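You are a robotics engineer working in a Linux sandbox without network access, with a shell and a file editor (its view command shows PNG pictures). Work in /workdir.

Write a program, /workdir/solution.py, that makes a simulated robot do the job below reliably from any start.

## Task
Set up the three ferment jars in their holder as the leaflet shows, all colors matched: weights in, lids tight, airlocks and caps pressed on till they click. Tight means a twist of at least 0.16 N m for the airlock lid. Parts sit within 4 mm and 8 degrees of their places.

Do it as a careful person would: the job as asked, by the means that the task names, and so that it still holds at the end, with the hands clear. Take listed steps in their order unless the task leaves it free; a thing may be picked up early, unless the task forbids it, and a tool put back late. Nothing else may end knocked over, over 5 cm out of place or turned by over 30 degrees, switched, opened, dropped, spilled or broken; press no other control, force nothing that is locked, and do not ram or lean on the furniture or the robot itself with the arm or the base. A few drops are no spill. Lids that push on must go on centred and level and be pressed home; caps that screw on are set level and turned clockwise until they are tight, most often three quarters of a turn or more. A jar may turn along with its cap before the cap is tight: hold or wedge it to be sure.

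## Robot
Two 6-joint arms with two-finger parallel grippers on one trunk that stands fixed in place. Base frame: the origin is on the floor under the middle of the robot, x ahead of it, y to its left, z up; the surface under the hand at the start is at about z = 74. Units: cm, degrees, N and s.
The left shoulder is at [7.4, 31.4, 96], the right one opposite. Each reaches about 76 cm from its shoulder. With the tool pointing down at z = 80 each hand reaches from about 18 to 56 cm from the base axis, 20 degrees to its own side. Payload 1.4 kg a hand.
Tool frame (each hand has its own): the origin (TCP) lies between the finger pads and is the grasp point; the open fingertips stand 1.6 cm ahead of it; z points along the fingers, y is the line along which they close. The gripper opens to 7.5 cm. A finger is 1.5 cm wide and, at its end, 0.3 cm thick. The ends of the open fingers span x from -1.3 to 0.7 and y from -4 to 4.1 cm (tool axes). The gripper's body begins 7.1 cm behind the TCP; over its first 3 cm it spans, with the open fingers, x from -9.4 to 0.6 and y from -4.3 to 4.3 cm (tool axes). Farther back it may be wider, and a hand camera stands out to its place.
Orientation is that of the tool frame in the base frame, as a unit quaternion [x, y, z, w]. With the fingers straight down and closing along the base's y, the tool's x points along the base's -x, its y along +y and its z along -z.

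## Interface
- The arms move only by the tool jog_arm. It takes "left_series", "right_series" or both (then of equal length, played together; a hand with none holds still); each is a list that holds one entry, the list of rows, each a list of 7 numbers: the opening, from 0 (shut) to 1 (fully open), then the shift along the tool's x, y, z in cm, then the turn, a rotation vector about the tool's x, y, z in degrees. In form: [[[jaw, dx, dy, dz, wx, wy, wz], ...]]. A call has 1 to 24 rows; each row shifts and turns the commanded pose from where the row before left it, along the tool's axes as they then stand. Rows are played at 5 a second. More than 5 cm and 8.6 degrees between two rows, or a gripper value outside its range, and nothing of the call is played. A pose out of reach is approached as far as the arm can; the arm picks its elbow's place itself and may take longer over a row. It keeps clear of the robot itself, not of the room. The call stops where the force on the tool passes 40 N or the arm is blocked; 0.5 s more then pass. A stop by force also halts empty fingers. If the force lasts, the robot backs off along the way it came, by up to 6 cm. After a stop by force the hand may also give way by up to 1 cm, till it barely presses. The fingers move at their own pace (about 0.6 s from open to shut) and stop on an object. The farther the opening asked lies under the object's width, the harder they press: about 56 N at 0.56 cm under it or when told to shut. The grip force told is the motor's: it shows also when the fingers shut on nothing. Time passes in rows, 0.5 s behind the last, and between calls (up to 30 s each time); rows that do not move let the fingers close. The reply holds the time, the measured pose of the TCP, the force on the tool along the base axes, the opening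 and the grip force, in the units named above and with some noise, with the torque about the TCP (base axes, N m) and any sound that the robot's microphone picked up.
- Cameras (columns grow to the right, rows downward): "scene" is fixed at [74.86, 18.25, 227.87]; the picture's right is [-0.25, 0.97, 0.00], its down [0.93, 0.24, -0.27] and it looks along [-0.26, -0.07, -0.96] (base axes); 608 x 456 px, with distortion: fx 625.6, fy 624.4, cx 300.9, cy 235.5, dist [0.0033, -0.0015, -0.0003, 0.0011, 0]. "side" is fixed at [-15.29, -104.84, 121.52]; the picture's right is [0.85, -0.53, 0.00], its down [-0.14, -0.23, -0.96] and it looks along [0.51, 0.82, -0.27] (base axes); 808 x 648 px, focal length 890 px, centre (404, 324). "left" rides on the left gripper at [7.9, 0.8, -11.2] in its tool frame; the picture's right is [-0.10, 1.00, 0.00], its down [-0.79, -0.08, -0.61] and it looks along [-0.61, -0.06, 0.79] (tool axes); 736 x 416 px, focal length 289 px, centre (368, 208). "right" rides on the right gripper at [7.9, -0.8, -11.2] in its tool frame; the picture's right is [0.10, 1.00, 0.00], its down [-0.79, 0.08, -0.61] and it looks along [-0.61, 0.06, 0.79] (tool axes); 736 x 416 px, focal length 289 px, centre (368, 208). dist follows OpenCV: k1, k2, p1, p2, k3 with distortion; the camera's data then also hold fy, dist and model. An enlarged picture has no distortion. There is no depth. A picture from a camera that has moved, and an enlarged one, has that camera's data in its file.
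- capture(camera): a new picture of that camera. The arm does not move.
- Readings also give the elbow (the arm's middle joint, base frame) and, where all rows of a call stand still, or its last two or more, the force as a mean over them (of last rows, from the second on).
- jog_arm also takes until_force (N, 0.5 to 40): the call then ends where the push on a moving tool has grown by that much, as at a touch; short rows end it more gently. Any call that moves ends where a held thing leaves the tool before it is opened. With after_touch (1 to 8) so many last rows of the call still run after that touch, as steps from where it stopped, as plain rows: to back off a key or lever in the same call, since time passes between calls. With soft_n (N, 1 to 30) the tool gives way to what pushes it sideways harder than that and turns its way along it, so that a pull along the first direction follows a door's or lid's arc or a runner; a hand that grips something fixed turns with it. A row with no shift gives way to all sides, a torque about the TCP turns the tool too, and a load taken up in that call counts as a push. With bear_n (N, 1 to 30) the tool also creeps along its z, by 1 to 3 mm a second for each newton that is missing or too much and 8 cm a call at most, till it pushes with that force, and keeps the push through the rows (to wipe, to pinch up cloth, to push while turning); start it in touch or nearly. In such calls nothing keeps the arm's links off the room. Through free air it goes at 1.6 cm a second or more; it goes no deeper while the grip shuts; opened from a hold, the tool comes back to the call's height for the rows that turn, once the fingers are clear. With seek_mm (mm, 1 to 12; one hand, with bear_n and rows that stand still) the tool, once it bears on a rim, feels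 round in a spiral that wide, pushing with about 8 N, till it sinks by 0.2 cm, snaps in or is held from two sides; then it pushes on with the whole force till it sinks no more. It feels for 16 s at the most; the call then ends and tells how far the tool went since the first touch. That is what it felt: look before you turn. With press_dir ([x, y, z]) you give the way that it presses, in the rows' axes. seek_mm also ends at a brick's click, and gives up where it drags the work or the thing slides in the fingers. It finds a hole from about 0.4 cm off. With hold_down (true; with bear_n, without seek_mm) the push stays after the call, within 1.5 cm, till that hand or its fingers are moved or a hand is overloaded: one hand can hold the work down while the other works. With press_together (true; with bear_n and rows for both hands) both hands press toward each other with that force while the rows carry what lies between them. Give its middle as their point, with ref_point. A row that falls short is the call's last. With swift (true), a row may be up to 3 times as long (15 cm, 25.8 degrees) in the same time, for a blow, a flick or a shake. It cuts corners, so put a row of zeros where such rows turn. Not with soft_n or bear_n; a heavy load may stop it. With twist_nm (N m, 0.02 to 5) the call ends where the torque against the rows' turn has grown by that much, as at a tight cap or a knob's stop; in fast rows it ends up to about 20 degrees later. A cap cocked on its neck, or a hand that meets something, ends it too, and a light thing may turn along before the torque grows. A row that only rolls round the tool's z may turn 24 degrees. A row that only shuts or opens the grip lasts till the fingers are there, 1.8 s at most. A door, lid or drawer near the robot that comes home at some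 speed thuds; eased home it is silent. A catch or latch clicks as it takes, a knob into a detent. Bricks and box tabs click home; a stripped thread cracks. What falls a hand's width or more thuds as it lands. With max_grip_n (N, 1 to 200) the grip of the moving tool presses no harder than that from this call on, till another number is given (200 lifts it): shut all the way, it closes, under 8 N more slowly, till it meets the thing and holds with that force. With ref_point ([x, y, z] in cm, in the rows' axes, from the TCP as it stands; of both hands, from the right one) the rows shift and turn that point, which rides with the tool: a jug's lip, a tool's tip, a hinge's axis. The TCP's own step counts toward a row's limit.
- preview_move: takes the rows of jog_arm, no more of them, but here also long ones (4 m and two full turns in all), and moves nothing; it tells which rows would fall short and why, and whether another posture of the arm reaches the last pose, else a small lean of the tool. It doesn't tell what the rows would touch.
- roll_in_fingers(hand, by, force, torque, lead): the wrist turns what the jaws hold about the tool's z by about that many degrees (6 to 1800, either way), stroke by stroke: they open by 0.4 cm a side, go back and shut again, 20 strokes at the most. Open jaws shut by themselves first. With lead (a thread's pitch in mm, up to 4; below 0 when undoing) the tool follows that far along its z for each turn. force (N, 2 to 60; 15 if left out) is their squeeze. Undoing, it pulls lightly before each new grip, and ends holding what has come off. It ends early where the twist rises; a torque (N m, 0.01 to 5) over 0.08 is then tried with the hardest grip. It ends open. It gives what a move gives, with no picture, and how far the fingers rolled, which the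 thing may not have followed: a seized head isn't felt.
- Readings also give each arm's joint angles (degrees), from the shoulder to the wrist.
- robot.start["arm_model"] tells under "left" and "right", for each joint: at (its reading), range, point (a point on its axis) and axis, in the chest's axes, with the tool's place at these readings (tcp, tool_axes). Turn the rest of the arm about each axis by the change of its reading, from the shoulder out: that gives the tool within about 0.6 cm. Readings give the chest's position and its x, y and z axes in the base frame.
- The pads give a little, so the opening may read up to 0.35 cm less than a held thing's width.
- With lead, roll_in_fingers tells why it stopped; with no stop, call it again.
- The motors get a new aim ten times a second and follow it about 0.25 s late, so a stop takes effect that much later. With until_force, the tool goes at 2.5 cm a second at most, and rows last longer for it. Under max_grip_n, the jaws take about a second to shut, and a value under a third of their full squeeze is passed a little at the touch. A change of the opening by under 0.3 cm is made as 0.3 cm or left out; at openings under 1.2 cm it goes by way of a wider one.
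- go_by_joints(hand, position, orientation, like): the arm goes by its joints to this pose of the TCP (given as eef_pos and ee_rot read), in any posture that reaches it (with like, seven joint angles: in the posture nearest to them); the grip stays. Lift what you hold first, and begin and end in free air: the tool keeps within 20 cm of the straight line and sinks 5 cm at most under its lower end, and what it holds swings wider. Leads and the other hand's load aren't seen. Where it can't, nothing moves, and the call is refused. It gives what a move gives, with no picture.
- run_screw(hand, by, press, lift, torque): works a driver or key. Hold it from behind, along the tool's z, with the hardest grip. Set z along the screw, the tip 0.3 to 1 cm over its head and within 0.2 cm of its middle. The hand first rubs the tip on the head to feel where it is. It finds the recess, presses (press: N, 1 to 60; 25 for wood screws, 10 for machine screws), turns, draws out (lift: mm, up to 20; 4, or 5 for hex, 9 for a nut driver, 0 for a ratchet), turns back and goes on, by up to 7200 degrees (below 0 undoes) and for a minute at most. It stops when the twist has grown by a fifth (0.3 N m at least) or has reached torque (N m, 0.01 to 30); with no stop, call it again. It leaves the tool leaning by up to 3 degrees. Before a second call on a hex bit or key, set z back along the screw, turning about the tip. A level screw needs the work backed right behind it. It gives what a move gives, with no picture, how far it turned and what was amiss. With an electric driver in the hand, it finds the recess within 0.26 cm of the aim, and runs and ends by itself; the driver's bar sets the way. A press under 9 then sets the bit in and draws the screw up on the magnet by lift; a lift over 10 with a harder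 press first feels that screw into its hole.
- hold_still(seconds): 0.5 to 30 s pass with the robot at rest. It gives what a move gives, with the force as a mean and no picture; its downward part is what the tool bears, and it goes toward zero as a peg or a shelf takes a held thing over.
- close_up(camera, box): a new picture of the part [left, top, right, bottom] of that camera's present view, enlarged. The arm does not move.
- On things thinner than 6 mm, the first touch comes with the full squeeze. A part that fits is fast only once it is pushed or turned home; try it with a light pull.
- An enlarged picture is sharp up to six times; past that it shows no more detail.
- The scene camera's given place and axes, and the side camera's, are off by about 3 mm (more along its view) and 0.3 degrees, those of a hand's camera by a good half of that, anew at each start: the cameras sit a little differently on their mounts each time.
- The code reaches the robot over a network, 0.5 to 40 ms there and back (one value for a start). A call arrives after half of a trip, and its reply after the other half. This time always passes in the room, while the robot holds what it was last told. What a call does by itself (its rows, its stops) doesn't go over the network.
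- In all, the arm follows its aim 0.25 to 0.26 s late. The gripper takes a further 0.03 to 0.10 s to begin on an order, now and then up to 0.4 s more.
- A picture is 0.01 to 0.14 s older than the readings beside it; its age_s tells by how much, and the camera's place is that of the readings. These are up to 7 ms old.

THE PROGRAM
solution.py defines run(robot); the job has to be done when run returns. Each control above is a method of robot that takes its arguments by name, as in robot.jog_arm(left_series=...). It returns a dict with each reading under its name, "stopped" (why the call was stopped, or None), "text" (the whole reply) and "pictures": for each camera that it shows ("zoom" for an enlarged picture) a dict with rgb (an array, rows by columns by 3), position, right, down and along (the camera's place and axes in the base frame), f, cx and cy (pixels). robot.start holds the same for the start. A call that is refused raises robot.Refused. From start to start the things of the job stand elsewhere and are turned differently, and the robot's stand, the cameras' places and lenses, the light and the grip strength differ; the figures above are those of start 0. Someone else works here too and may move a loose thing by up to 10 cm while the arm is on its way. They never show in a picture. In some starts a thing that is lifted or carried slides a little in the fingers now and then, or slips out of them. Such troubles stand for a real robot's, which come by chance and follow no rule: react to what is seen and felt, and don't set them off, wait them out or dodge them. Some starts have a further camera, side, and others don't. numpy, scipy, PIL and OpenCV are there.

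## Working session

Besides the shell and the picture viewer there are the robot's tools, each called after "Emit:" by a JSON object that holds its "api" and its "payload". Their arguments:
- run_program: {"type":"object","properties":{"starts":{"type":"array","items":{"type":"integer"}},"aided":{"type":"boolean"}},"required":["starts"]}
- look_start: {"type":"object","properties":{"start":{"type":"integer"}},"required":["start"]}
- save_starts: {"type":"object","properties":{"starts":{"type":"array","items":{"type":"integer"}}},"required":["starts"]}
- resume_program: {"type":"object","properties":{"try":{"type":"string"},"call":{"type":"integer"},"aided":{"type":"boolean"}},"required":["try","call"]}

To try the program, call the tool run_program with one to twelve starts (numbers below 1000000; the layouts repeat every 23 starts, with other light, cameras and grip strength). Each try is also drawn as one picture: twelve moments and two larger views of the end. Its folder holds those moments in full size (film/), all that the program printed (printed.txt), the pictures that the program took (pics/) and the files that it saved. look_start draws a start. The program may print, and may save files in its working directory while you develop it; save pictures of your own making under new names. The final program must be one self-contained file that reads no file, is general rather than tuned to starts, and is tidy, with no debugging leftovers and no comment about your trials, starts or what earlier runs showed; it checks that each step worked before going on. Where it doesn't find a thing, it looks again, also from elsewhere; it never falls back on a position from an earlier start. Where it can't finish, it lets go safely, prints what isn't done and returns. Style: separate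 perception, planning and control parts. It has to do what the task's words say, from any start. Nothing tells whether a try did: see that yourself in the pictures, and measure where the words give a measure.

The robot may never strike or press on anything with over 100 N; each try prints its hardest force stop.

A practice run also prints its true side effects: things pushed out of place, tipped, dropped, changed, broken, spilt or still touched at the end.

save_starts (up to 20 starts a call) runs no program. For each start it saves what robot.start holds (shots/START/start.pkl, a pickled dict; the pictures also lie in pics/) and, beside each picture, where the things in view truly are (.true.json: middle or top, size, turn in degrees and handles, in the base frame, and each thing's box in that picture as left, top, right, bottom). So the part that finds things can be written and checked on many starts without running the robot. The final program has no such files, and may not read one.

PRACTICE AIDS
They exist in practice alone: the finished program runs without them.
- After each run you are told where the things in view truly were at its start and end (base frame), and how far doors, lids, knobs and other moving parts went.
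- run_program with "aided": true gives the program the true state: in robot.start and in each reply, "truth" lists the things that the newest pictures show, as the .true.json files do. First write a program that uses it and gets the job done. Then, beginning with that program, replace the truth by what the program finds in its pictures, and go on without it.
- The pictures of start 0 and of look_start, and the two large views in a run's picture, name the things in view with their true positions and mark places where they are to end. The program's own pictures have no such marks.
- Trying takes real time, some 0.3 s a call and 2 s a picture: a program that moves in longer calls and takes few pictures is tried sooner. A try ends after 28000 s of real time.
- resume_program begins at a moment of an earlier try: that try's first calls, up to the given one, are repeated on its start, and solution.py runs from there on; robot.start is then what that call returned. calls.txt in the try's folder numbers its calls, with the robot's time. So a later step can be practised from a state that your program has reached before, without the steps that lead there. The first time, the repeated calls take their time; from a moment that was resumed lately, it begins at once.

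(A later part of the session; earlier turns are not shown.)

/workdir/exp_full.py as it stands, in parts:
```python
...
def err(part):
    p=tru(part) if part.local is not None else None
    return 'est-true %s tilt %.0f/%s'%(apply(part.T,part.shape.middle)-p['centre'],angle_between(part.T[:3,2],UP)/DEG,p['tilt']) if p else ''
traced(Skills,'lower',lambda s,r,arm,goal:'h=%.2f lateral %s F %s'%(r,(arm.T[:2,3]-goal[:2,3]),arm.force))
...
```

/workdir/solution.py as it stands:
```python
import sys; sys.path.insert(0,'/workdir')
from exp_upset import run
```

```bash
cd /workdir; tail -5 runs/025_start135/dev.txt; tail -5 runs/025_start135/calls.txt | cut -c1-200; cat runs/025_start135/printed.txt; ls -la runs/025_start135; for s in 130 131 132 133 134 136 137 138 139 140 141; do echo "== $s"; ./L 025_start$s 0 9999 | grep -E "FOUND|STATE|FLIP|PRINT|after|SURVEY" | grep -v "Not done" | sed -E 's/est-true//; s/^\[([0-9]+) [0-9]+s\]/\1/; s/(green|purple|orange) (jar|lid|cap)/\2/g' | cut -c1-100; done
```

```text
[0 0s] SURVEY missing ['holder', 'parts tray', 'jar tray', 'leaflet']
[19 27s] HOLD green jar left h9.8 t28 at [56.08 33.82 74.97]
16 21.2 s capture
17 23.1 s jog_arm
18 23.1 s capture
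19 26.7 s jog_arm
20 56.3 s jog_arm
total 1264
drwxr-xr-x  4 agent agent    4096 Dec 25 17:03 .
drwxr-xr-x 87 agent agent    4096 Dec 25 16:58 ..
-rw-r--r--  1 agent agent     347 Jan  1  1970 calls.txt
-rw-r--r--  1 agent agent     131 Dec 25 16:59 dev.txt
drwxr-xr-x  2 agent agent    4096 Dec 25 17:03 film
-rw-r--r--  1 agent agent 1265619 Jan  1  1970 film.png
drwxr-xr-x  2 agent agent    4096 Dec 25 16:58 pics
-rw-r--r--  1 agent agent       0 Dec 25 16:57 printed.txt
-rw-r--r--  1 agent agent      68 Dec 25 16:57 solution.py
== 130
0 SURVEY missing ['holder', 'parts tray', 'jar tray', 'leaflet']
86 PRINT upset the left arm was held up
89 SURVEY missing ['jar', 'lid', 'cap']
93 FOUND jar [21.18 56.85 76.72]  [-0.28 -1.37 0.18] tilt 86/90
93 FOUND lid [28.42 34.44 76.22]  [-1.18 -0.47 -0.58] tilt 157/163
93 FOUND cap [32.71 37.8 75.43]  [-1.07 -0.76 0.07] tilt 172/0
93 FOUND weight [31.34 43.05 87.36]  [-9.85 -2.49 10.56] tilt 115/0
94 STATE jar  [-0.28 -1.37 0.18] tilt 86/90
122 after jar  [4.8 -3.41 2.91] tilt 1/90
123 STATE jar  [4.8 -3.41 2.91] tilt 1/90
124 STATE lid  [-1.18 -0.47 -0.58] tilt 157/163
144 after lid 
144 SURVEY missing ['lid']
163 FOUND lid [26.49 1.98 75.56]  [-1.18 -0.38 -0.98] tilt 162/180
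164 STATE lid  [-1.18 -0.38 -0.98] tilt 162/180
184 PRINT lid the fingers stay 1.4 cm from their place on the lid
185 STATE lid  [-1.45 -0.79 -0.4] tilt 179/180
217 after lid 
217 SURVEY missing ['lid']
236 FOUND lid [31.61 0.33 76.08]  [-1.28 -0.45 -0.49] tilt 167/180
237 STATE lid  [-1.28 -0.45 -0.49] tilt 167/180
265 after lid  [-1.2 -0.46 -0.3] tilt 90/90
== 131
0 SURVEY missing ['holder', 'parts tray', 'jar tray', 'leaflet']
78 PRINT upset the left arm was held up
82 SURVEY missing ['jar', 'lid', 'cap']
86 FOUND jar [25.06 50.41 74.01]  [1.48 -1.58 2.39] tilt 12/90
86 FOUND lid [28.4 -34.67 76.89]  [0.13 0.35 0.37] tilt 159/180
86 FOUND cap [29.77 36.81 75.1]  [-0.31 -0.04 -0.25] tilt 171/0
86 FOUND weight [31.51 43.22 88.85]  [-0.34 -0.17 -0.01] tilt 113/113
87 STATE jar  [1.48 -1.58 2.39] tilt 12/90
88 STATE lid  [0.13 0.35 0.37] tilt 159/180
107 PRINT lid the fingers stay 0.8 cm from their place on the lid
109 STATE lid  [0.3 0.02 0.32] tilt 169/180
139 after lid  [0.46 0.06 0.2] tilt 90/90
140 STATE lid  [0.46 0.06 0.2] tilt 90/90
162 after lid  [0.14 -0. 0.02] tilt 0/0
163 STATE lid  [0.14 -0. 0.02] tilt 0/0
164 STATE cap  [-0.31 -0.04 -0.25] tilt 171/0
164 FLIP by truth
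175 after weight 
175 SURVEY missing ['weight']
194 FOUND weight [28.35 -0.62 73.92]  [-0.15 0.09 -0.03] tilt 0/0
195 STATE weight  [-0.15 0.09 -0.03] tilt 0/0
== 132
0 SURVEY missing ['holder', 'parts tray', 'jar tray', 'leaflet']
82 SURVEY missing ['jar', 'weight', 'lid', 'cap']
100 FOUND jar [24.38 50.47 73.68]  [2.48 -0.62 2.04] tilt 13/90
100 FOUND lid [28.71 35.11 76.56]  [0.22 0.12 0.] tilt 165/180
100 FOUND cap [32.63 24.56 74.21]  [-0.05 0.01 0.17] tilt 4/0
100 FOUND weight [27.04 20.48 76.2]  [-0.03 0.05 -0.] tilt 129/129
101 STATE jar  [2.48 -0.62 2.04] tilt 13/90
102 STATE lid  [0.22 0.12 0.] tilt 165/180
122 after lid 
122 SURVEY missing ['lid']
140 FOUND lid [45.05 22.22 76.2]  [-0.08 -0. -0.4] tilt 178/180
141 STATE lid  [-0.08 -0. -0.4] tilt 178/180
164 after lid  [0. 0.06 -0.09] tilt 89/90
165 STATE lid  [0. 0.06 -0.09] tilt 89/90
187 after lid  [-0.06 0.03 -0.13] tilt 1/0
188 STATE lid  [-0.06 0.03 -0.13] tilt 1/0
189 STATE cap  [-0.05 0.01 0.17] tilt 4/0
190 STATE weight  [-0.03 0.05 -0.] tilt 129/129
212 after weight 
212 SURVEY missing ['weight']
230 FOUND weight [30.06 34.87 75.35]  [0.22 -0.62 -0.88] tilt 125/0
231 STATE weight  [0.22 -0.62 -0.88] tilt 125/0
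234 PRINT weight the weight is not where it was
== 133
0 SURVEY missing ['holder', 'parts tray', 'jar tray', 'leaflet']
78 SURVEY missing ['jar', 'weight', 'lid', 'cap']
96 FOUND jar [26.1 47.39 76.73]  [0.31 0.1 -0.11] tilt 89/90
96 FOUND lid [29.08 -34.89 76.51]  [0.41 0.27 -0.09] tilt 177/180
96 FOUND cap [29.35 36.97 75.43]  [0.45 -0.02 0.07] tilt 180/0
96 FOUND weight [28.74 42.62 75.78]  [-0.08 -0.09 -0.48] tilt 127/0
97 STATE jar  [0.31 0.1 -0.11] tilt 89/90
117 after jar  [0.37 0.11 -0.15] tilt 1/0
118 STATE jar  [0.37 0.11 -0.15] tilt 1/0
119 STATE lid  [0.41 0.27 -0.09] tilt 177/180
140 after lid 
140 SURVEY missing ['lid']
159 FOUND lid [25.97 -5.38 76.22]  [0.5 0.25 -0.36] tilt 172/180
160 STATE lid  [0.5 0.25 -0.36] tilt 172/180
180 after lid  [0.6 0.1 -0.16] tilt 90/90
181 STATE lid  [0.6 0.1 -0.16] tilt 90/90
201 after lid  [0.69 0.11 0.13] tilt 2/0
== 134
0 SURVEY missing ['holder', 'parts tray', 'jar tray', 'leaflet']
82 SURVEY missing ['jar', 'weight', 'lid', 'cap']
100 FOUND jar [29.78 44.87 77.19]  [0.93 -0.59 0.16] tilt 91/90
100 FOUND lid [33.99 -34.87 76.47]  [0.53 -0.08 -0.12] tilt 176/180
100 FOUND cap [32.49 26.47 75.33]  [0.69 -0.5 -0.02] tilt 170/0
100 FOUND weight [33.88 40.27 76.02]  [1.31 -0.75 -0.67] tilt 152/0
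101 STATE jar  [0.93 -0.59 0.16] tilt 91/90
120 after jar  [1.07 -0.11 0.09] tilt 1/0
121 STATE jar  [1.07 -0.11 0.09] tilt 1/0
122 STATE lid  [0.53 -0.08 -0.12] tilt 176/180
141 after lid 
141 SURVEY missing ['lid']
159 FOUND lid [40.65 -32.41 76.32]  [0.57 -0.08 -0.21] tilt 160/180
160 STATE lid  [0.57 -0.08 -0.21] tilt 160/180
178 after lid  [0.79 -0.34 -0.03] tilt 90/90
179 STATE lid  [0.79 -0.34 -0.03] tilt 90/90
199 after lid  [0.77 -0.5 0.03] tilt 0/0
200 STATE lid  [0.77 -0.5 0.03] tilt 0/0
201 STATE cap  [0.69 -0.5 -0.02] tilt 170/0
201 FLIP by truth
202 STATE weight  [1.31 -0.75 -0.67] tilt 152/0
206 PRINT weight the weight needs another grasp
207 STATE weight  [1.39 -0.49 -1.56] tilt 169/0
225 after weight 
== 136
0 SURVEY missing ['holder', 'parts tray', 'jar tray', 'leaflet']
77 SURVEY missing ['jar', 'weight', 'lid', 'cap']
95 FOUND jar [37.9 10.91 77.99]  [-2.03 -2.26 0.] tilt 102/90
95 FOUND lid [33.68 -35.03 76.29]  [-1.02 -0.21 -0.31] tilt 175/180
95 FOUND cap None 
95 FOUND weight [36.18 34.35 76.28]  [-0.97 -0.51 0.09] tilt 128/129
96 STATE jar  [-2.03 -2.26 0.] tilt 102/90
99 PRINT jar the jar is not where it was
99 SURVEY missing ['jar', 'cap']
117 FOUND jar [31.69 10.67 77.24]  [-1.06 -0.53 0.14] tilt 92/90
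118 STATE jar  [-1.06 -0.53 0.14] tilt 92/90
140 after jar  [-1.22 -0.51 -0.08] tilt 1/0
141 STATE jar  [-1.22 -0.51 -0.08] tilt 1/0
142 STATE lid  [-1.02 -0.21 -0.31] tilt 175/180
171 after lid 
171 SURVEY missing ['lid']
189 FOUND lid [34.26 -20.79 76.46]  [-1.31 -0.26 -0.13] tilt 172/180
190 STATE lid  [-1.31 -0.26 -0.13] tilt 172/180
216 after lid  [-1.2 -0.51 -0.23] tilt 88/90
== 137
0 SURVEY missing ['holder', 'parts tray', 'jar tray', 'leaflet']
75 SURVEY missing ['jar', 'weight', 'lid', 'cap']
93 FOUND jar [36.08 45.69 77.18]  [-0.82 -0.08 0.34] tilt 89/90
93 FOUND lid [29.16 -34.38 77.29]  [-0.19 1.05 0.85] tilt 151/180
93 FOUND cap None 
93 FOUND weight [26.6 38.24 76.54]  [-0.7 -0.04 0.31] tilt 130/129
94 STATE jar  [-0.82 -0.08 0.34] tilt 89/90
107 PRINT jar the jar has turned in the fingers
117 after jar  [-0.79 -0.35 -0.01] tilt 0/0
118 STATE jar  [-0.79 -0.35 -0.01] tilt 0/0
119 STATE lid  [-0.19 1.05 0.85] tilt 151/180
150 after lid 
150 SURVEY missing ['lid', 'cap']
168 FOUND lid [25.3 -6.48 76.15]  [-0.32 0.34 -0.36] tilt 158/180
169 STATE lid  [-0.32 0.34 -0.36] tilt 158/180
193 after lid 
193 SURVEY missing ['lid', 'cap']
212 FOUND lid [27.22 -0.82 75.83]  [-0.76 0.09 -0.72] tilt 165/180
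213 STATE lid  [-0.76 0.09 -0.72] tilt 165/180
234 after lid  [-0.52 0.01 -0.07] tilt 87/90
== 138
0 SURVEY missing ['holder', 'parts tray', 'jar tray', 'leaflet']
75 PRINT upset the left arm was held up
79 SURVEY missing ['jar', 'lid', 'cap']
83 FOUND jar [28.22 54.73 77.05]  [-0.45 -0.51 0.02] tilt 91/90
83 FOUND lid None 
83 FOUND cap [29.67 24.91 76.53]  [-0.29 -0.21 0.32] tilt 108/180
83 FOUND weight [31.76 43.4 88.39]  [-0.85 -0.36 0.24] tilt 112/112
84 STATE jar  [-0.45 -0.51 0.02] tilt 91/90
103 PRINT jar the fingers stay 0.8 cm from their place on the jar
105 STATE jar  [-0.75 -0.36 -0.37] tilt 93/90
131 after jar 
131 SURVEY missing ['jar', 'lid']
149 FOUND jar [25.94 39.74 76.47]  [-1.11 -0.03 -0.01] tilt 86/90
150 STATE jar  [-1.11 -0.03 -0.01] tilt 86/90
150 PRINT jar no hand can take the jar
150 SURVEY missing ['jar']
167 FOUND jar [20.63 41.51 74.05]  [-1.3 0.26 2.48] tilt 10/90
168 STATE jar  [-1.3 0.26 2.48] tilt 10/90
169 STATE lid  [0.34 0.8 0.02] tilt 15/180
170 STATE cap  [-0.29 -0.21 0.32] tilt 108/180
199 after cap 
199 SURVEY missing ['cap']
217 SURVEY missing ['cap']
238 SURVEY missing ['cap']
255 PRINT cap not found: cap
== 139
0 SURVEY missing ['holder', 'parts tray', 'jar tray', 'leaflet']
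62 PRINT upset the left arm was held up
69 PRINT upset the weight needs another grasp
70 SURVEY missing ['jar', 'lid']
74 FOUND jar [34.06 44.96 77.45]  [0.28 -0.14 0.21] tilt 94/90
74 FOUND lid [34.01 -25.28 73.94]  [-0.2 -0.17 -0.07] tilt 6/180
74 FOUND cap [43.98 55.2 81.57]  [0.19 -0.43 -0.07] tilt 3/3
74 FOUND weight [45.99 55.57 74.88]  [-0.11 -0.24 0.13] tilt 0/0
75 STATE jar  [0.28 -0.14 0.21] tilt 94/90
93 after jar  [0.09 -0.28 -0.23] tilt 89/90
94 STATE jar  [0.09 -0.28 -0.23] tilt 89/90
113 after jar  [-0.3 -0.37 0.15] tilt 2/0
114 STATE jar  [-0.3 -0.37 0.15] tilt 2/0
115 STATE lid  [-0.2 -0.17 -0.07] tilt 6/180
== 140
0 SURVEY missing ['holder', 'parts tray', 'jar tray', 'leaflet']
77 SURVEY missing ['jar', 'weight', 'lid', 'cap']
95 FOUND jar [31.6 47.16 74.4]  [-0.04 -0.88 0.4] tilt 1/0
95 FOUND lid [33.99 -25.78 76.21]  [-0.77 -0.41 -0.38] tilt 172/180
95 FOUND cap None 
95 FOUND weight [34.95 18.16 76.16]  [-0.41 -0.72 -0.04] tilt 128/129
96 STATE jar  [-0.04 -0.88 0.4] tilt 1/0
97 STATE lid  [-0.77 -0.41 -0.38] tilt 172/180
128 after lid  [-0.6 -0.59 0.07] tilt 88/90
129 STATE lid  [-0.6 -0.59 0.07] tilt 88/90
150 after lid 
150 SURVEY missing ['lid', 'cap']
168 FOUND lid [29.27 -4.92 76.41]  [-0.56 -0.38 -0.84] tilt 164/15
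169 STATE lid  [-0.56 -0.38 -0.84] tilt 164/15
190 after lid 
190 SURVEY missing ['lid']
208 FOUND lid [30.99 13.66 76.09]  [-0.47 -0.52 -0.51] tilt 175/180
209 STATE lid  [-0.47 -0.52 -0.51] tilt 175/180
229 after lid  [-0.7 -0.58 -0.04] tilt 91/90
230 STATE cap  [-0.61 -0.66 0.22] tilt 12/0
231 STATE weight  [-0.41 -0.72 -0.04] tilt 128/129
251 after weight 
251 SURVEY missing ['weight']
269 FOUND weight [34.65 -20.6 75.9]  [-1.34 -0.24 -0.43] tilt 130/0
270 STATE weight  [-1.34 -0.24 -0.43] tilt 130/0
274 PRINT weight the weight is not where it was
274 SURVEY missing ['weight']
293 FOUND weight [34.99 -20.21 76.01]  [-1.21 -0.08 -0.24] tilt 126/0
294 STATE weight  [-1.21 -0.08 -0.24] tilt 126/0
298 PRINT weight the weight is not where it was
298 SURVEY missing ['weight']
317 FOUND weight [34.24 -20.29 73.99]  [-0.87 -0.61 0.04] tilt 1/0
318 STATE weight  [-0.87 -0.61 0.04] tilt 1/0
== 141
0 SURVEY missing ['holder', 'parts tray', 'jar tray', 'leaflet']
79 SURVEY missing ['jar', 'weight', 'lid', 'cap']
97 FOUND jar [31.17 45.64 77.08]  [-0.3 -0.48 -0.13] tilt 93/90
97 FOUND lid [31.85 19.14 76.46]  [-0.52 -0.22 -0.12] tilt 172/180
97 FOUND cap [29.71 -16.81 74.21]  [-0.68 -0.16 0.17] tilt 4/0
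97 FOUND weight [27.19 13.64 73.81]  [-0.5 0.07 -0.15] tilt 3/0
98 STATE jar  [-0.3 -0.48 -0.13] tilt 93/90
110 PRINT jar the jar has turned in the fingers
120 after jar  [-0.11 0.2 0.15] tilt 2/0
121 STATE jar  [-0.11 0.2 0.15] tilt 2/0
122 STATE lid  [-0.52 -0.22 -0.12] tilt 172/180
143 after lid 
143 SURVEY missing ['lid']
161 FOUND lid [29.32 -30.08 76.53]  [-0.83 -0.19 -0.07] tilt 176/180
162 STATE lid  [-0.83 -0.19 -0.07] tilt 176/180
185 after lid 
185 SURVEY missing ['lid']
203 FOUND lid [28.35 -38.58 74.79]  [-0.71 -0.34 0.78] tilt 7/180
204 STATE lid  [-0.71 -0.34 0.78] tilt 7/180
205 STATE cap  [-0.68 -0.16 0.17] tilt 4/0
206 STATE weight  [-0.5 0.07 -0.15] tilt 3/0
```

```bash
cd /workdir && ls && wc -l src/*.py && cat build.sh use.sh ed.py L
```

```text
L
__pycache__
ana_play.py
bench.py
build.sh
dev.py
devkit.py
ed.py
exp_block.py
exp_body.py
exp_cache.py
exp_col.py
exp_det.py
exp_dims.py
exp_err.py
exp_err2.py
exp_far.py
exp_fine.py
exp_fine2.py
exp_fr.py
exp_full.py
exp_g.py
exp_k.py
exp_lid.py
exp_one.py
exp_parts.py
exp_plan.py
exp_plan2.py
exp_play.py
exp_prof.py
exp_run1.py
exp_run2.py
exp_stroke.py
exp_tune.py
exp_upset.py
exp_w.py
kin.py
lib.py
looks.pkl
pics
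replay.py
resume.json
runs
shots
showlook.py
showlook2.py
solution.py
src
start0
tmp
tools.py
use.sh
   106 src/a_head.py
   295 src/b_shapes.py
   208 src/c_vision.py
   225 src/d_detect.py
   523 src/e_model.py
   200 src/f_plan.py
   315 src/f_tasks.py
   225 src/g_control.py
   371 src/h_skills.py
   119 src/i_job.py
  2587 total
cd /workdir; cat src/*.py > lib.py
#!/bin/sh
printf "import sys; sys.path.insert(0,'/workdir')\nfrom $1 import run\n" > /workdir/solution.py
def sub(path,old,new):
    path='/workdir/src/'+{'a':'a_head','b':'b_shapes','c':'c_vision','d':'d_detect','e':'e_model','p':'f_plan','t':'f_tasks','g':'g_control','h':'h_skills','j':'i_job'}[path]+'.py'
    s=open(path).read(); assert s.count(old)==1,(path,old,s.count(old)); open(path,'w').write(s.replace(old,new))
def between(key,a,b,new):
    path='/workdir/src/'+{'a':'a_head','b':'b_shapes','c':'c_vision','d':'d_detect','e':'e_model','p':'f_plan','t':'f_tasks','g':'g_control','h':'h_skills','j':'i_job'}[key]+'.py'
    s=open(path).read(); i=s.index(a); j=s.index(b,i) if b else len(s); open(path,'w').write(s[:i]+new+s[j:])
#!/bin/sh
# L run from to [grep -v pattern]
sed -E "s/[\"'](left|right) joints allow[^]]*\]',? ?//g; s/'head pan, tilt': '[^']*',? ?//; s/'[0-9.]+ times;[^']*': '',? ?//; s/'taken': '',? ?//" /workdir/runs/$1/dev.txt | grep -Ev "ODD [a-z_]+ \{\}" | awk -v a=${2:-0} -v b=${3:-99999} '{n=substr($1,2)+0; if(n>=a&&n<=b)print}' | grep -Ev "${4:-XXXX}" | sed -E 's/ +/ /g; s/\[ /[/g; s/ \]/]/g' | cut -c1-190
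```

```bash
cd /workdir && cat src/a_head.py src/b_shapes.py src/c_vision.py
```

```text
"""Sets up three ferment jars in their holder: jars, weights, lids, airlocks, caps.

Lengths are in cm and forces in N. A pose is a 4x4 matrix, in the base frame unless named otherwise.
"""
import contextlib
import functools
import itertools
from typing import NamedTuple

import cv2
import numpy as np
from scipy.optimize import least_squares
from scipy.spatial import ConvexHull
from scipy.spatial.transform import Rotation

UP = np.array([0.0, 0.0, 1.0])
DEG = np.pi / 180


def first(option):
    return option[0]


# ======================================================================================
# Geometry
# ======================================================================================

def unit(v):
    v = np.asarray(v, float)
    return v / (np.sqrt((v * v).sum(-1, keepdims=True)) + 1e-12)


def rot(vector):
    return cv2.Rodrigues(np.asarray(vector, float))[0]


def rotvec(matrix):
    return Rotation.from_matrix(matrix[:3, :3]).as_rotvec()


def pose(position=(0, 0, 0), rotation=None):
    T = np.eye(4)
    T[:3, 3] = position
    if rotation is not None:
        T[:3, :3] = rotation
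    return T


def inv(T):
    return pose(-T[:3, :3].T @ T[:3, 3], T[:3, :3].T)


def apply(T, points):
    return np.asarray(points, float) @ T[:3, :3].T + T[:3, 3]


def shifted(T, shift):
    return pose(T[:3, 3] + shift, T[:3, :3])


def moved(poses, shifts):
    poses = poses.copy()
    poses[..., :3, 3] += shifts
    return poses


def turned(T, vector, about):
    """T turned by a rotation vector about a point."""
    R = rot(vector)
    return pose(about + R @ (T[:3, 3] - about), R @ T[:3, :3])


def difference(A, B):
    """Shift and rotation vector that lead from pose B to pose A."""
    return np.r_[A[:3, 3] - B[:3, 3], rotvec(A[:3, :3] @ B[:3, :3].T)]


def stepped(T, step):
    return pose(T[:3, 3] + step[:3], rot(step[3:]) @ T[:3, :3])


def turn_between(a, b):
    """The shortest rotation vector that takes direction a to direction b."""
    axis = np.cross(unit(a), unit(b))
    return unit(axis) * np.arctan2(np.linalg.norm(axis), unit(a) @ unit(b))


def angle_between(a, b):
    return np.arccos(np.clip(unit(a) @ unit(b), -1, 1))


def tilt_of(poses):
    """How many degrees the z axis is from upright."""
    return np.arccos(np.clip(poses[..., 2, 2], -1, 1)) / DEG


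def wrap(angle, period=2 * np.pi):
    return (angle + period / 2) % period - period / 2


def heading(v):
    return np.arctan2(v[1], v[0])


def level(angle):
    return np.array([np.cos(angle), np.sin(angle), 0.0])


# ======================================================================================
# Shapes of the parts and of the gripper
# ======================================================================================

def section(z, half, corner, normals):
    """Points of a rounded square (a circle if corner == half) that face these directions."""
    n = np.c_[np.cos(normals), np.sin(normals)]
    return np.c_[(half - corner) * np.sign(n) + corner * n, np.full(len(n), z)]


def outline(z, half, corner=None, count=48):
    angles = (np.arange(count) + 0.5) * 2 * np.pi / count
    return section(z, half, half if corner is None else corner, angles)


def rectangle(z, half_x, half_y, corner):
    points = outline(z, half_y, corner, 16)
    points[:, 0] += np.sign(points[:, 0]) * (half_x - half_y)
    return points


def box(low, high):
    return np.array(list(itertools.product(*zip(low, high))), float)


class Convex:
    """The convex hull of some points."""

    def __init__(self, points):
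        self.points = np.asarray(points, float)
        planes = np.unique(ConvexHull(self.points).equations.round(5), axis=0)
        self.normals, self.offsets = planes[:, :3], planes[:, 3]
        self.centre = self.points.mean(0)
        self.radius = np.linalg.norm(self.points - self.centre, axis=1).max()

    def distance(self, points):
        """A lower bound of the distance from the hull, negative inside."""
        return (self.normals @ points.T + self.offsets[:, None]).max(0)

    def hides(self, eye, points, margin):
        """Which points have the hull, grown by margin, between themselves and the eye."""
        rays, towards = points - eye, self.centre - eye
        hidden = (rays @ towards) ** 2 > (towards @ towards - (self.radius + 0.5) ** 2) * (rays * rays).sum(1)
        if hidden.any():
            start = self.normals @ eye + self.offsets - margin
            slope = self.normals @ rays[hidden].T + 1e-9
            t = -start[:, None] / slope
            hidden[hidden] = np.where(slope < 0, t, 0).max(0) < np.where(slope > 0, t, 1).min(0).clip(max=1)
        return hidden


def along_line(line, spacing, *more):
    """Rows of point and tangent, evenly spaced along a polyline, with more columns behind them."""
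    steps = np.diff(line, axis=0)
    lengths = np.sqrt((steps * steps).sum(1))
    along = np.cumsum(lengths) - lengths
    count = max(1, int(lengths.sum() / spacing))
    at = (np.arange(count) + 0.5) * lengths.sum() / count
    index = np.searchsorted(along, at) - 1
    tangents = steps[index] / lengths[index, None]
    return np.column_stack([line[index] + tangents * (at - along[index])[:, None], tangents, np.tile(more, (count, 1))])


class Shape:
    """A rigid body: the edges that a camera can see on it, and the room that it takes up."""

    def __init__(self):
        self.curves = []      # (closed polyline, weight, weight as an outline, slopes of the faces beside it)
        self.walls = []       # (lower rim, upper rim, normals, weight): they show as silhouettes
        self.opaque = []
        self.hulls = []
        self.paints = []      # (points, paint): convex regions of one colour

    def extent(self):
        return np.vstack([hull.points for hull in self.hulls])

    def corners(self):
        return box(self.extent.min(0), self.extent.max(0))

    def radius(self):
        return np.abs(self.extent[:, :2]).max()

    def reach(self):
        return np.linalg.norm(self.extent, axis=1).max()

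    def middle(self):
        return np.array([0, 0, self.extent[:, 2].max() / 2])

    def skin(self):
        return np.vstack([surface_points(hull, 0.45) for hull in self.hulls])

    def coat(self):
        """Points on the surfaces that bear the thing's own colour."""
        return np.vstack([surface_points(Convex(points), 0.6) for points, paint in self.paints if paint == 'own'])

    def covers(self):
        """The convex regions whose colours could be taken for those of another thing."""
        return [hull.points for hull in self.opaque] if self.walls else [points for points, _ in self.paints]

    def curve(self, points, weight=1.0, as_outline=0.0, slopes=(0.0, 0.0)):
        self.curves.append((np.asarray(points, float), weight, max(weight, as_outline), *slopes))

    def solid(self, points, opaque=True):
        self.hulls.append(Convex(points))
        if opaque:
            self.opaque.append(self.hulls[-1])

    def loft(self, sections, weight=1.0, crease=0.3, opaque=True, paint=None):
        """Adds a convex stack of sections, each (z, half width[, corner radius]).

        weight tells how clearly its outline shows, crease the same for the rims inside the outline.
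        """
        sections = [(s[0], s[1], s[-1]) for s in sections]
        rises = np.diff(np.array(sections)[:, :2], axis=0)
        slopes = np.r_[-np.pi / 2, np.arctan2(-rises[:, 1], rises[:, 0]), np.pi / 2]
        for i, (s, faint) in enumerate(zip(sections, np.broadcast_to(crease, len(sections)))):
            self.curve(outline(*s), faint, weight * opaque, slopes[i:i + 2])
        angles = (np.arange(360) + 0.5) * DEG
        rims = [section(*s, angles) for s in sections]
        around = np.c_[-np.sin(angles), np.cos(angles), np.zeros(360)]
        self.walls += [(low, high, np.cross(around, high - low), weight) for low, high in zip(rims, rims[1:])]
        self.solid(np.vstack([outline(*s, count=24) for s in sections]), opaque)
        if paint:
            self.paints.append((self.hulls[-1].points, paint))

    @functools.cache
    def creases(self, spacing):
        return np.vstack([along_line(np.vstack([line, line[:1]]), spacing, *more) for line, *more in self.curves])

    def edges(self, eye, spacing):
        """Points, tangents and weights along the edges as seen from eye, in the shape's frame."""
        rims = self.creases(spacing)
        ray, slopes = eye - rims[:, :3], rims[:, 8:]
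        outward = ray[:, :1] * rims[:, 4:5] - ray[:, 1:2] * rims[:, 3:4]
        facing = np.cos(slopes) * outward + np.sin(slopes) * ray[:, 2:] > 0
        rows = [np.c_[rims[:, :6], np.where(facing[:, 0] == facing[:, 1], rims[:, 6], rims[:, 7])]]
        for low, high, normals, weight in self.walls:
            facing = (normals * (eye - low)).sum(1) > 0
            rows += [along_line(np.array([low[i], high[i]]), spacing, weight) for i in np.flatnonzero(facing != np.roll(facing, 1))]
        rows = np.vstack(rows)
        rows = rows[~self.hides(eye, rows[:, :3], -0.02)]
        return rows[:, :3], rows[:, 3:6], rows[:, 6]

    def hides(self, eye, points, margin):
        hidden = np.zeros(len(points), bool)
        for hull in self.opaque:
            hidden |= hull.hides(eye, points, margin)
        return hidden


class Group:
    """Things that are fixed to each other, as one shape in the frame of the first."""

    def __init__(self, things):
        self.members = [(thing.shape, inv(things[0].T) @ thing.T) for thing in things]

    def edges(self, eye, spacing):
        found = []
        for shape, T in self.members:
            points, tangents, weights = shape.edges(apply(inv(T), eye), spacing)
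            points, seen = apply(T, points), np.ones(len(points), bool)
            for other, O in self.members:
                if O is not T:
                    seen &= ~other.hides(apply(inv(O), eye), apply(inv(O), points), 0.03)
            found.append((points[seen], tangents[seen] @ T[:3, :3].T, weights[seen]))
        return [np.concatenate(column) for column in zip(*found)]


TABLE = 74.0
TRAY_HEIGHT = 0.8
HOLDER_SIZE = (29.0, 11.0, 1.8)
POCKETS, POCKET_FLOOR, POCKET_HALF = np.array([(-9.6, 1.2), (0, 1.2), (9.6, 1.2)]), 0.4, 2.98
LABEL_OFFSET = -3.86
BOARD_SIZES = {'holder': HOLDER_SIZE, 'jar tray': (20.0, 26.0, TRAY_HEIGHT), 'parts tray': (22.0, 26.0, TRAY_HEIGHT)}
STANDS, STAND_SEAT = ((8, -9), (8, 0), (8, 9)), 1.2


def holder_shape():
    shape = Shape()
    x, y, top = HOLDER_SIZE[0] / 2, HOLDER_SIZE[1] / 2, HOLDER_SIZE[2]
    shape.curve(rectangle(top, x, y, 0.8))
    shape.curve(rectangle(0, x, y, 0.8), 0.3)
    for pocket in POCKETS:
        shape.curve(outline(top, POCKET_HALF, 0.76) + (*pocket, 0))
        shape.curve(outline(POCKET_FLOOR, POCKET_HALF, 0.76) + (*pocket, 0), 0.3)
        shape.curve(rectangle(top, 3.13, 0.96, 0.01) + (pocket[0], LABEL_OFFSET, 0), 1.5)
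        shape.paints.append((shape.curves[-1][0], 'label'))
    shape.solid(box((-x + 0.3, -y, 0), (x - 0.3, POCKETS[0, 1] - POCKET_HALF, top)))
    shape.solid(box((-x + 0.3, POCKETS[0, 1] + POCKET_HALF, 0), (x - 0.3, y, top)))
    for left, right in zip([-x, *POCKETS[:, 0] + POCKET_HALF], [*POCKETS[:, 0] - POCKET_HALF, x]):
        shape.solid(box((left, -y + 0.3, 0), (right, y - 0.3, top)))
    return shape


def lid_shape():
    shape = Shape()
    shape.loft([(0, 2.92), (1.49, 2.92), (1.64, 2.77)], paint='own')
    shape.loft([(1.64, 1.1), (2.6, 1.1)], crease=0.15, paint='black')
    return shape


def cap_shape():
    shape = Shape()
    shape.loft([(0, 1.95), (1.18, 1.95), (1.33, 1.8)], paint='own')
    return shape


def weight_shape():
    shape = Shape()
    shape.loft([(0, 1.9), (0.2, 2.1), (1.0, 2.1), (1.2, 1.9)], paint='own')
    shape.loft([(1.2, 0.7), (2.7, 0.7), (2.9, 0.5)], paint='own')
    return shape


def airlock_shape():
    shape = Shape()
    shape.loft([(3.6, 1.6), (7.03, 1.6)], 0.6, (0, 0.3), paint='clear')
    shape.loft([(0, 0.3), (0.3, 0.5), (1.38, 0.5)], crease=0.2, paint='own')
    shape.loft([(1.38, 0.9), (2.1, 1.62), (3.6, 1.62)], crease=(0.3, 0.5, 1), paint='own')
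    return shape


def jar_shape():
    """A jar's label, its contents, its glass body and its hollow neck."""
    shape = Shape()
    shape.loft([(4.08, 2.93, 1.18), (6.1, 2.93, 1.18)], 1.5, 1.5, paint='own')
    shape.loft([(0.54, 2.66, 1.09), (7.5, 2.66, 1.09)], 0.8, 0.5)
    shape.paints.append((np.vstack([outline(z, 2.66, 1.09, 16) for z in (4.08, 7.5)]), 'own'))
    shape.loft([(0.1, 2.92, 1.18), (8.42, 2.92, 1.18)], 0.4, (0.2, 0.1), opaque=False)
    shape.loft([(8.8, 2.6), (10.7, 2.6)], 0.7, (0.2, 0.3), opaque=False)
    shape.hulls.pop()
    for k in range(8):
        angles = (k + np.array([0, 0.5, 1])) * np.pi / 4
        shape.solid([r * level(a) + z * UP for r in (2.51, 2.6) for a in angles for z in (8.42, 10.8)], False)
    shape.curve(outline(10.8, 2.41), 0.2)
    return shape


def tray_shape(half_x, half_y, stands=()):
    shape = Shape()
    shape.curve(rectangle(TRAY_HEIGHT, half_x, half_y, 1.0))
    shape.curve(rectangle(0, half_x, half_y, 1.0), 0.3)
    shape.solid(np.vstack([rectangle(z, half_x, half_y, 1.0) for z in (0, TRAY_HEIGHT)]), False)
    shape.solid(np.vstack([rectangle(z, half_x, half_y, 1.0) for z in (0, TRAY_HEIGHT / 2)]))
    for x, y in stands:
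        shape.curve(rectangle(2.4, 1.3, 1.3, 0.01) + (x, y, 0), 0.5)
        shape.curve(outline(2.4, 0.55) + (x, y, 0))
        shape.solid(box((x - 1.3, y - 1.3, TRAY_HEIGHT), (x + 1.3, y + 1.3, 2.4)))
        shape.paints.append((shape.hulls[-1].points, 'wood'))
    return shape


def leaflet_shape():
    """The leaflet on its easel. Its foot runs along y, and it leans back towards x."""
    shape = Shape()
    shape.solid([(x, y, z) for x, z in ((0, 0), (15, 26), (20, 0)) for y in (-21, 21)])
    shape.curve([(0, -21, 0.1), (0, 21, 0.1), (15, 21, 26), (15, -21, 26)])
    shape.paints.append((box((0, -21, 0), (1, 21, 1)) @ [[14, 0, 24.3], [0, 1, 0], [0, 0, 0]] + (0.9, 0, 1.6), 'print'))
    return shape


@functools.lru_cache(64)
def gripper_shape(width):
    """The hand in its tool frame, with the fingers that far apart."""
    shape = Shape()
    tip = [(0.7, 1.6, 0, 0.25), (-0.9, 1.6, 0, 0.25), (0.7, -2.0, 0.1, 0.9), (-4.5, -2.0, 0.1, 0.9)]
    root = tip[2:] + [(-9.6, -4.4, 0.2, 1.6), (-9.6, -5.6, 0.2, 2.3), (0.7, -5.6, 0.2, 2.4), (0.7, -7.1, 0.2, 2.4)]
    for side in (-1, 1):
        for piece in (tip, root):
            shape.solid([(x, side * (width / 2 + y), z) for x, z, *faces in piece for y in faces])
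    shape.solid(box((-9.4, -4.3, -9.5), (0.7, 4.3, -6.4)))
    shape.solid(box((-9.0, -2.9, -20.0), (-1.5, 2.9, -9.5)))
    return shape


def surface_points(hull, spacing):
    """Points all over a convex hull, about spacing apart."""
    points = []
    for a, b, c in hull.points[ConvexHull(hull.points).simplices]:
        n = int(max(np.linalg.norm(b - a), np.linalg.norm(c - a), np.linalg.norm(c - b)) / spacing * 2) + 1
        i, j = np.triu_indices(n + 1)
        points.append(a + np.outer(i, b - a) / n + np.outer(n - j, c - a) / n)
    points = np.vstack(points)
    points = points[np.argsort(-np.linalg.norm(points - hull.centre, axis=1))]
    return points[np.unique(np.round(points / spacing) @ (1, 1e3, 1e6), return_index=True)[1]]


# ======================================================================================
# Perception: pictures and the fit of a shape to their edges
# ======================================================================================

class View:
    """A picture with its camera. blockers lists (shape, pose) of what may hide things in it."""

    def __init__(self, picture, camera=None, blockers=()):
        self.rgb = picture['rgb']
        self.size = self.rgb.shape[1::-1]
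        self.focal = np.array([picture['f'], picture.get('fy', picture['f'])], float)
        self.centre = np.array([picture['cx'], picture['cy']], float) - 0.5
        if camera is None:
            u, _, vt = np.linalg.svd(np.column_stack([picture[k] for k in ('right', 'down', 'along')]))
            camera = pose(picture['position'], u @ vt)
        self.camera = camera
        self.blockers = list(blockers)
        self._features = {}

    @property
    def eye(self):
        return self.camera[:3, 3]

    def depth(self, points):
        return (points - self.eye) @ self.camera[:3, 2]

    def project(self, points):
        R = self.camera[:3, :3]
        x, y, z = R.T @ np.reshape(points, (-1, 3)).T - (self.eye @ R)[:, None]
        z = np.maximum(z, 0.1)
        pixels = np.stack([x / z * self.focal[0] + self.centre[0], y / z * self.focal[1] + self.centre[1]], -1)
        return pixels.reshape(np.shape(points)[:-1] + (2,))

    def rays(self, pixels):
        flat = (np.asarray(pixels, float) - self.centre) / self.focal
        return unit(np.concatenate([flat, np.ones_like(flat[..., :1])], -1) @ self.camera[:3, :3].T)

    def on_plane(self, pixels, z):
        rays = self.rays(pixels)
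        return self.eye + rays * (z - self.eye[2]) / np.minimum(rays[..., 2:], -1e-3)

    def scale(self, point):
        """Pixels per cm at that point."""
        return self.focal[0] / max(self.depth(point), 1.0)

    def shows(self, points, border=2, margin=0.15):
        pixels = self.project(points)
        seen = ((pixels > border) & (pixels < np.array(self.size) - 1 - border)).all(-1) & (self.depth(points) > 2)
        rays = unit(points - self.eye)
        for shape, T in self.blockers:
            towards = T[:3, 3] - self.eye
            if ((rays @ towards) ** 2 > towards @ towards - (shape.reach + 0.5) ** 2).any():
                seen &= ~shape.hides(-towards @ T[:3, :3], (points - T[:3, 3]) @ T[:3, :3], margin)
        return seen

    def features(self, blur):
        """Brightness and two colour ratios, all logarithmic, so that shade changes only the first."""
        blur = round(blur, 1)
        if blur not in self._features:
            r, g, b = np.log(cv2.GaussianBlur(self.rgb.astype(np.float32), (0, 0), blur) + 18).transpose(2, 0, 1)
            self._features[blur] = np.dstack([(r + g + b) / 3 * 0.6, (r - g) * 1.6, (g - b) * 1.2])
        return self._features[blur]


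def sample(image, pixels):
    pixels = pixels.astype(np.float32)
    return cv2.remap(image, pixels[..., 0], pixels[..., 1], cv2.INTER_LINEAR, borderMode=cv2.BORDER_REPLICATE)


def seen_edges(view, shape, T, spacing):
    """The visible edge points of a shape, with their pixels, normals in the picture and weights."""
    points, tangents, weights = shape.edges(apply(inv(T), view.eye), spacing)
    points, tangents = apply(T, points), tangents @ T[:3, :3].T
    seen = view.shows(points)
    points, tangents, weights = points[seen], tangents[seen], weights[seen]
    pixels = view.project(points)
    run = view.project(points + 0.01 * tangents) - pixels
    length = np.linalg.norm(run, axis=1) * 100 * view.depth(points) / view.focal[0]
    return points, pixels, unit(run) @ [[0, 1], [-1, 0]], weights * np.minimum(length, 1)


def edge_profiles(view, pixels, normals, reach, step):
    """How much of an edge there is along each normal, within reach steps of the pixel."""
    offsets = np.arange(-reach - 1, reach + 2) * step
    image = view.features(max(0.7, 0.7 * step))
    line = pixels[:, None] + offsets[None, :, None] * normals[:, None]
    aside = (normals @ [[0, 1], [-1, 0]])[:, None] * 1.5 * step
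    values = sum(sample(image, line + k * aside) for k in (-1, 0, 1)) / 3
    return offsets[1:-1], np.linalg.norm(values[:, 2:] - values[:, :-2], axis=-1)


def edge_peaks(offsets, strength):
    """The local maxima of the profiles: their exact offsets and a saturating measure of their height."""
    before, here, after = strength[:, :-2], strength[:, 1:-1], strength[:, 2:]
    peak = (here >= before) & (here > after)
    shift = 0.5 * (before - after) / np.minimum(before - 2 * here + after, -1e-6)
    at = offsets[1:-1] + np.where(peak, shift, 0) * (offsets[1] - offsets[0])
    return at, peak * here ** 2 / (here ** 2 + 0.08 ** 2)


def pixel_jacobian(view, points, normals, centre):
    """How far each point moves along its normal for a small shift and turn about centre."""
    R = view.camera[:3, :3]
    local = (points - view.eye) @ R
    n = normals * view.focal / local[:, 2:]
    direction = np.c_[n, -(n * local[:, :2]).sum(1) / local[:, 2]] @ R.T
    return np.c_[direction, np.cross(points - centre, direction)]


def spread(shift, turn, axes=None):
    """The information matrix of a pose known to these standard deviations (cm, degrees) along axes."""
    axes = np.eye(3) if axes is None else axes
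    frame = np.kron(np.eye(2), axes)
    deviation = np.r_[np.broadcast_to(shift, 3), np.broadcast_to(turn, 3) * DEG]
    return frame @ np.diag(deviation ** -2.0) @ frame.T


def surprise(T, mean, information):
    off = difference(T, mean)
    return off @ information @ off


class Fit:
    """A fitted pose, what the picture alone tells of it, and how much of the outline was found."""

    def __init__(self, T, information=np.zeros((6, 6)), score=0.0, length=0.0, surprise=0.0):
        self.T, self.information, self.score, self.length, self.surprise = T, information, score, length, surprise
        self.merit = score - 0.004 * surprise


class EdgeMatch:
    """The edges that one picture has near those of a shape, looked for at a sharpness of width cm."""

    def __init__(self, view, shape, T, width, spacing):
        self.view, self.spacing = view, spacing
        points, self.pixels, self.normals, self.weights = seen_edges(view, shape, T, spacing)
        self.local = apply(inv(T), points)
        scale = view.scale(T[:3, 3])
        self.width = max(width * scale, 0.8)
        self.noise = max(self.width, 0.03 * scale) ** 2 * max(1.0, 1.0 / spacing)
        if len(points):
            step = max(0.64, 0.012 * scale, self.width / 3)
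            reach = int(3 * self.width / step) + 2
            self.at, self.height = edge_peaks(*edge_profiles(view, self.pixels, self.normals, reach, step))

    def pull(self, T):
        """The information that these edges give on the pose, their pull on it, and the length of them found."""
        points = apply(T, self.local)
        gaps = self.at - ((self.view.project(points) - self.pixels) * self.normals).sum(1)[:, None]
        match = self.height * np.exp(-0.5 * (gaps / self.width) ** 2)
        total = match.sum(1)
        J = pixel_jacobian(self.view, points, self.normals, T[:3, 3])
        weighted = J.T * self.weights * total / (total + 0.15) / self.noise
        return weighted @ J, weighted @ ((match * gaps).sum(1) / (total + 1e-9)), self.weights @ match.max(1) * self.spacing


def fit_pose(views, shape, start, information, mean=None, slack=0.3, spacing=0.2):
    """Moves the shape from start, by about slack cm at the most, till its edges lie on the pictures'."""
    T, mean = start, start if mean is None else mean
    finest = max(0.8 / max(view.scale(T[:3, 3]) for view in views), 0.015)
    count = int(np.clip(np.log(slack / finest) / np.log(1.6), 1, 8)) + 1
    for width in np.geomspace(max(slack, finest), finest, count):
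        matches = [match for match in (EdgeMatch(view, shape, T, width, spacing) for view in views) if len(match.local) >= 8]
        if not matches:
            return Fit(T)
        for _ in range(4):
            measured, pull, found = (sum(terms) for terms in zip(*(match.pull(T) for match in matches)))
            T = stepped(T, np.linalg.solve(measured + information, pull + information @ difference(mean, T)))
    length = sum(match.weights.sum() for match in matches) * spacing
    return Fit(T, measured, found / length, length, surprise(T, mean, information))


def transport(offset):
    """Takes a small shift and turn about one point to the same motion about a point offset from it."""
    A = np.eye(6)
    A[:3, 3:] = np.cross(np.eye(3), offset).T
    return A


def search_pose(views, shape, mean, information, spacing=0.2, tries=3, count=1500):
    """Fits the shape from the most promising of many poses drawn from what is known of it."""
    draws = np.random.default_rng(0).normal(size=(count, 6)) @ np.linalg.cholesky(np.linalg.inv(information)).T
    draws = np.vstack([np.zeros(6), 1.3 * draws])
    turns = Rotation.from_rotvec(draws[:, 3:]).as_matrix().transpose(0, 2, 1)
    promise, shifts, slack = 0, [], 0
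    for view in views:
        points, pixels, normals, weights = seen_edges(view, shape, mean, 2 * spacing)
        if len(points) < 8:
            continue
        pick = np.linspace(0, len(points) - 1, min(len(points), 60 + 100 // len(views))).astype(int)
        at = view.project((points[pick] - mean[:3, 3]) @ turns + (mean[:3, 3] + draws[:, :3])[:, None])
        scale = view.scale(mean[:3, 3])
        shifts.append(((at - pixels[pick]) * normals[pick]).sum(-1) / scale)
        step = float(np.clip(shifts[-1].std() / 7, max(1 / scale, 0.05), max(1.5 / scale, 0.3)))
        image, across = view.features(0.8 * step * scale), normals[pick] * step * scale
        change = ((sample(image, at + across) - sample(image, at - across)) ** 2).sum(-1)
        promise = promise + change / (change + 0.15 ** 2) @ weights[pick] * len(points) / len(pick)
        slack = max(slack, 1.5 * step)
    if not shifts:
        return Fit(mean)
    shifts, starts = np.hstack(shifts), []
    for i in np.argsort(-promise)[:60]:
        if len(starts) < tries and all(np.abs(shifts[i] - shifts[j]).mean() > slack for j in starts):
            starts.append(i)
    fits = [fit_pose(views, shape, stepped(mean, draws[i]), information, mean, slack, spacing) for i in starts]
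    return max(fits, key=lambda fit: fit.merit)
```

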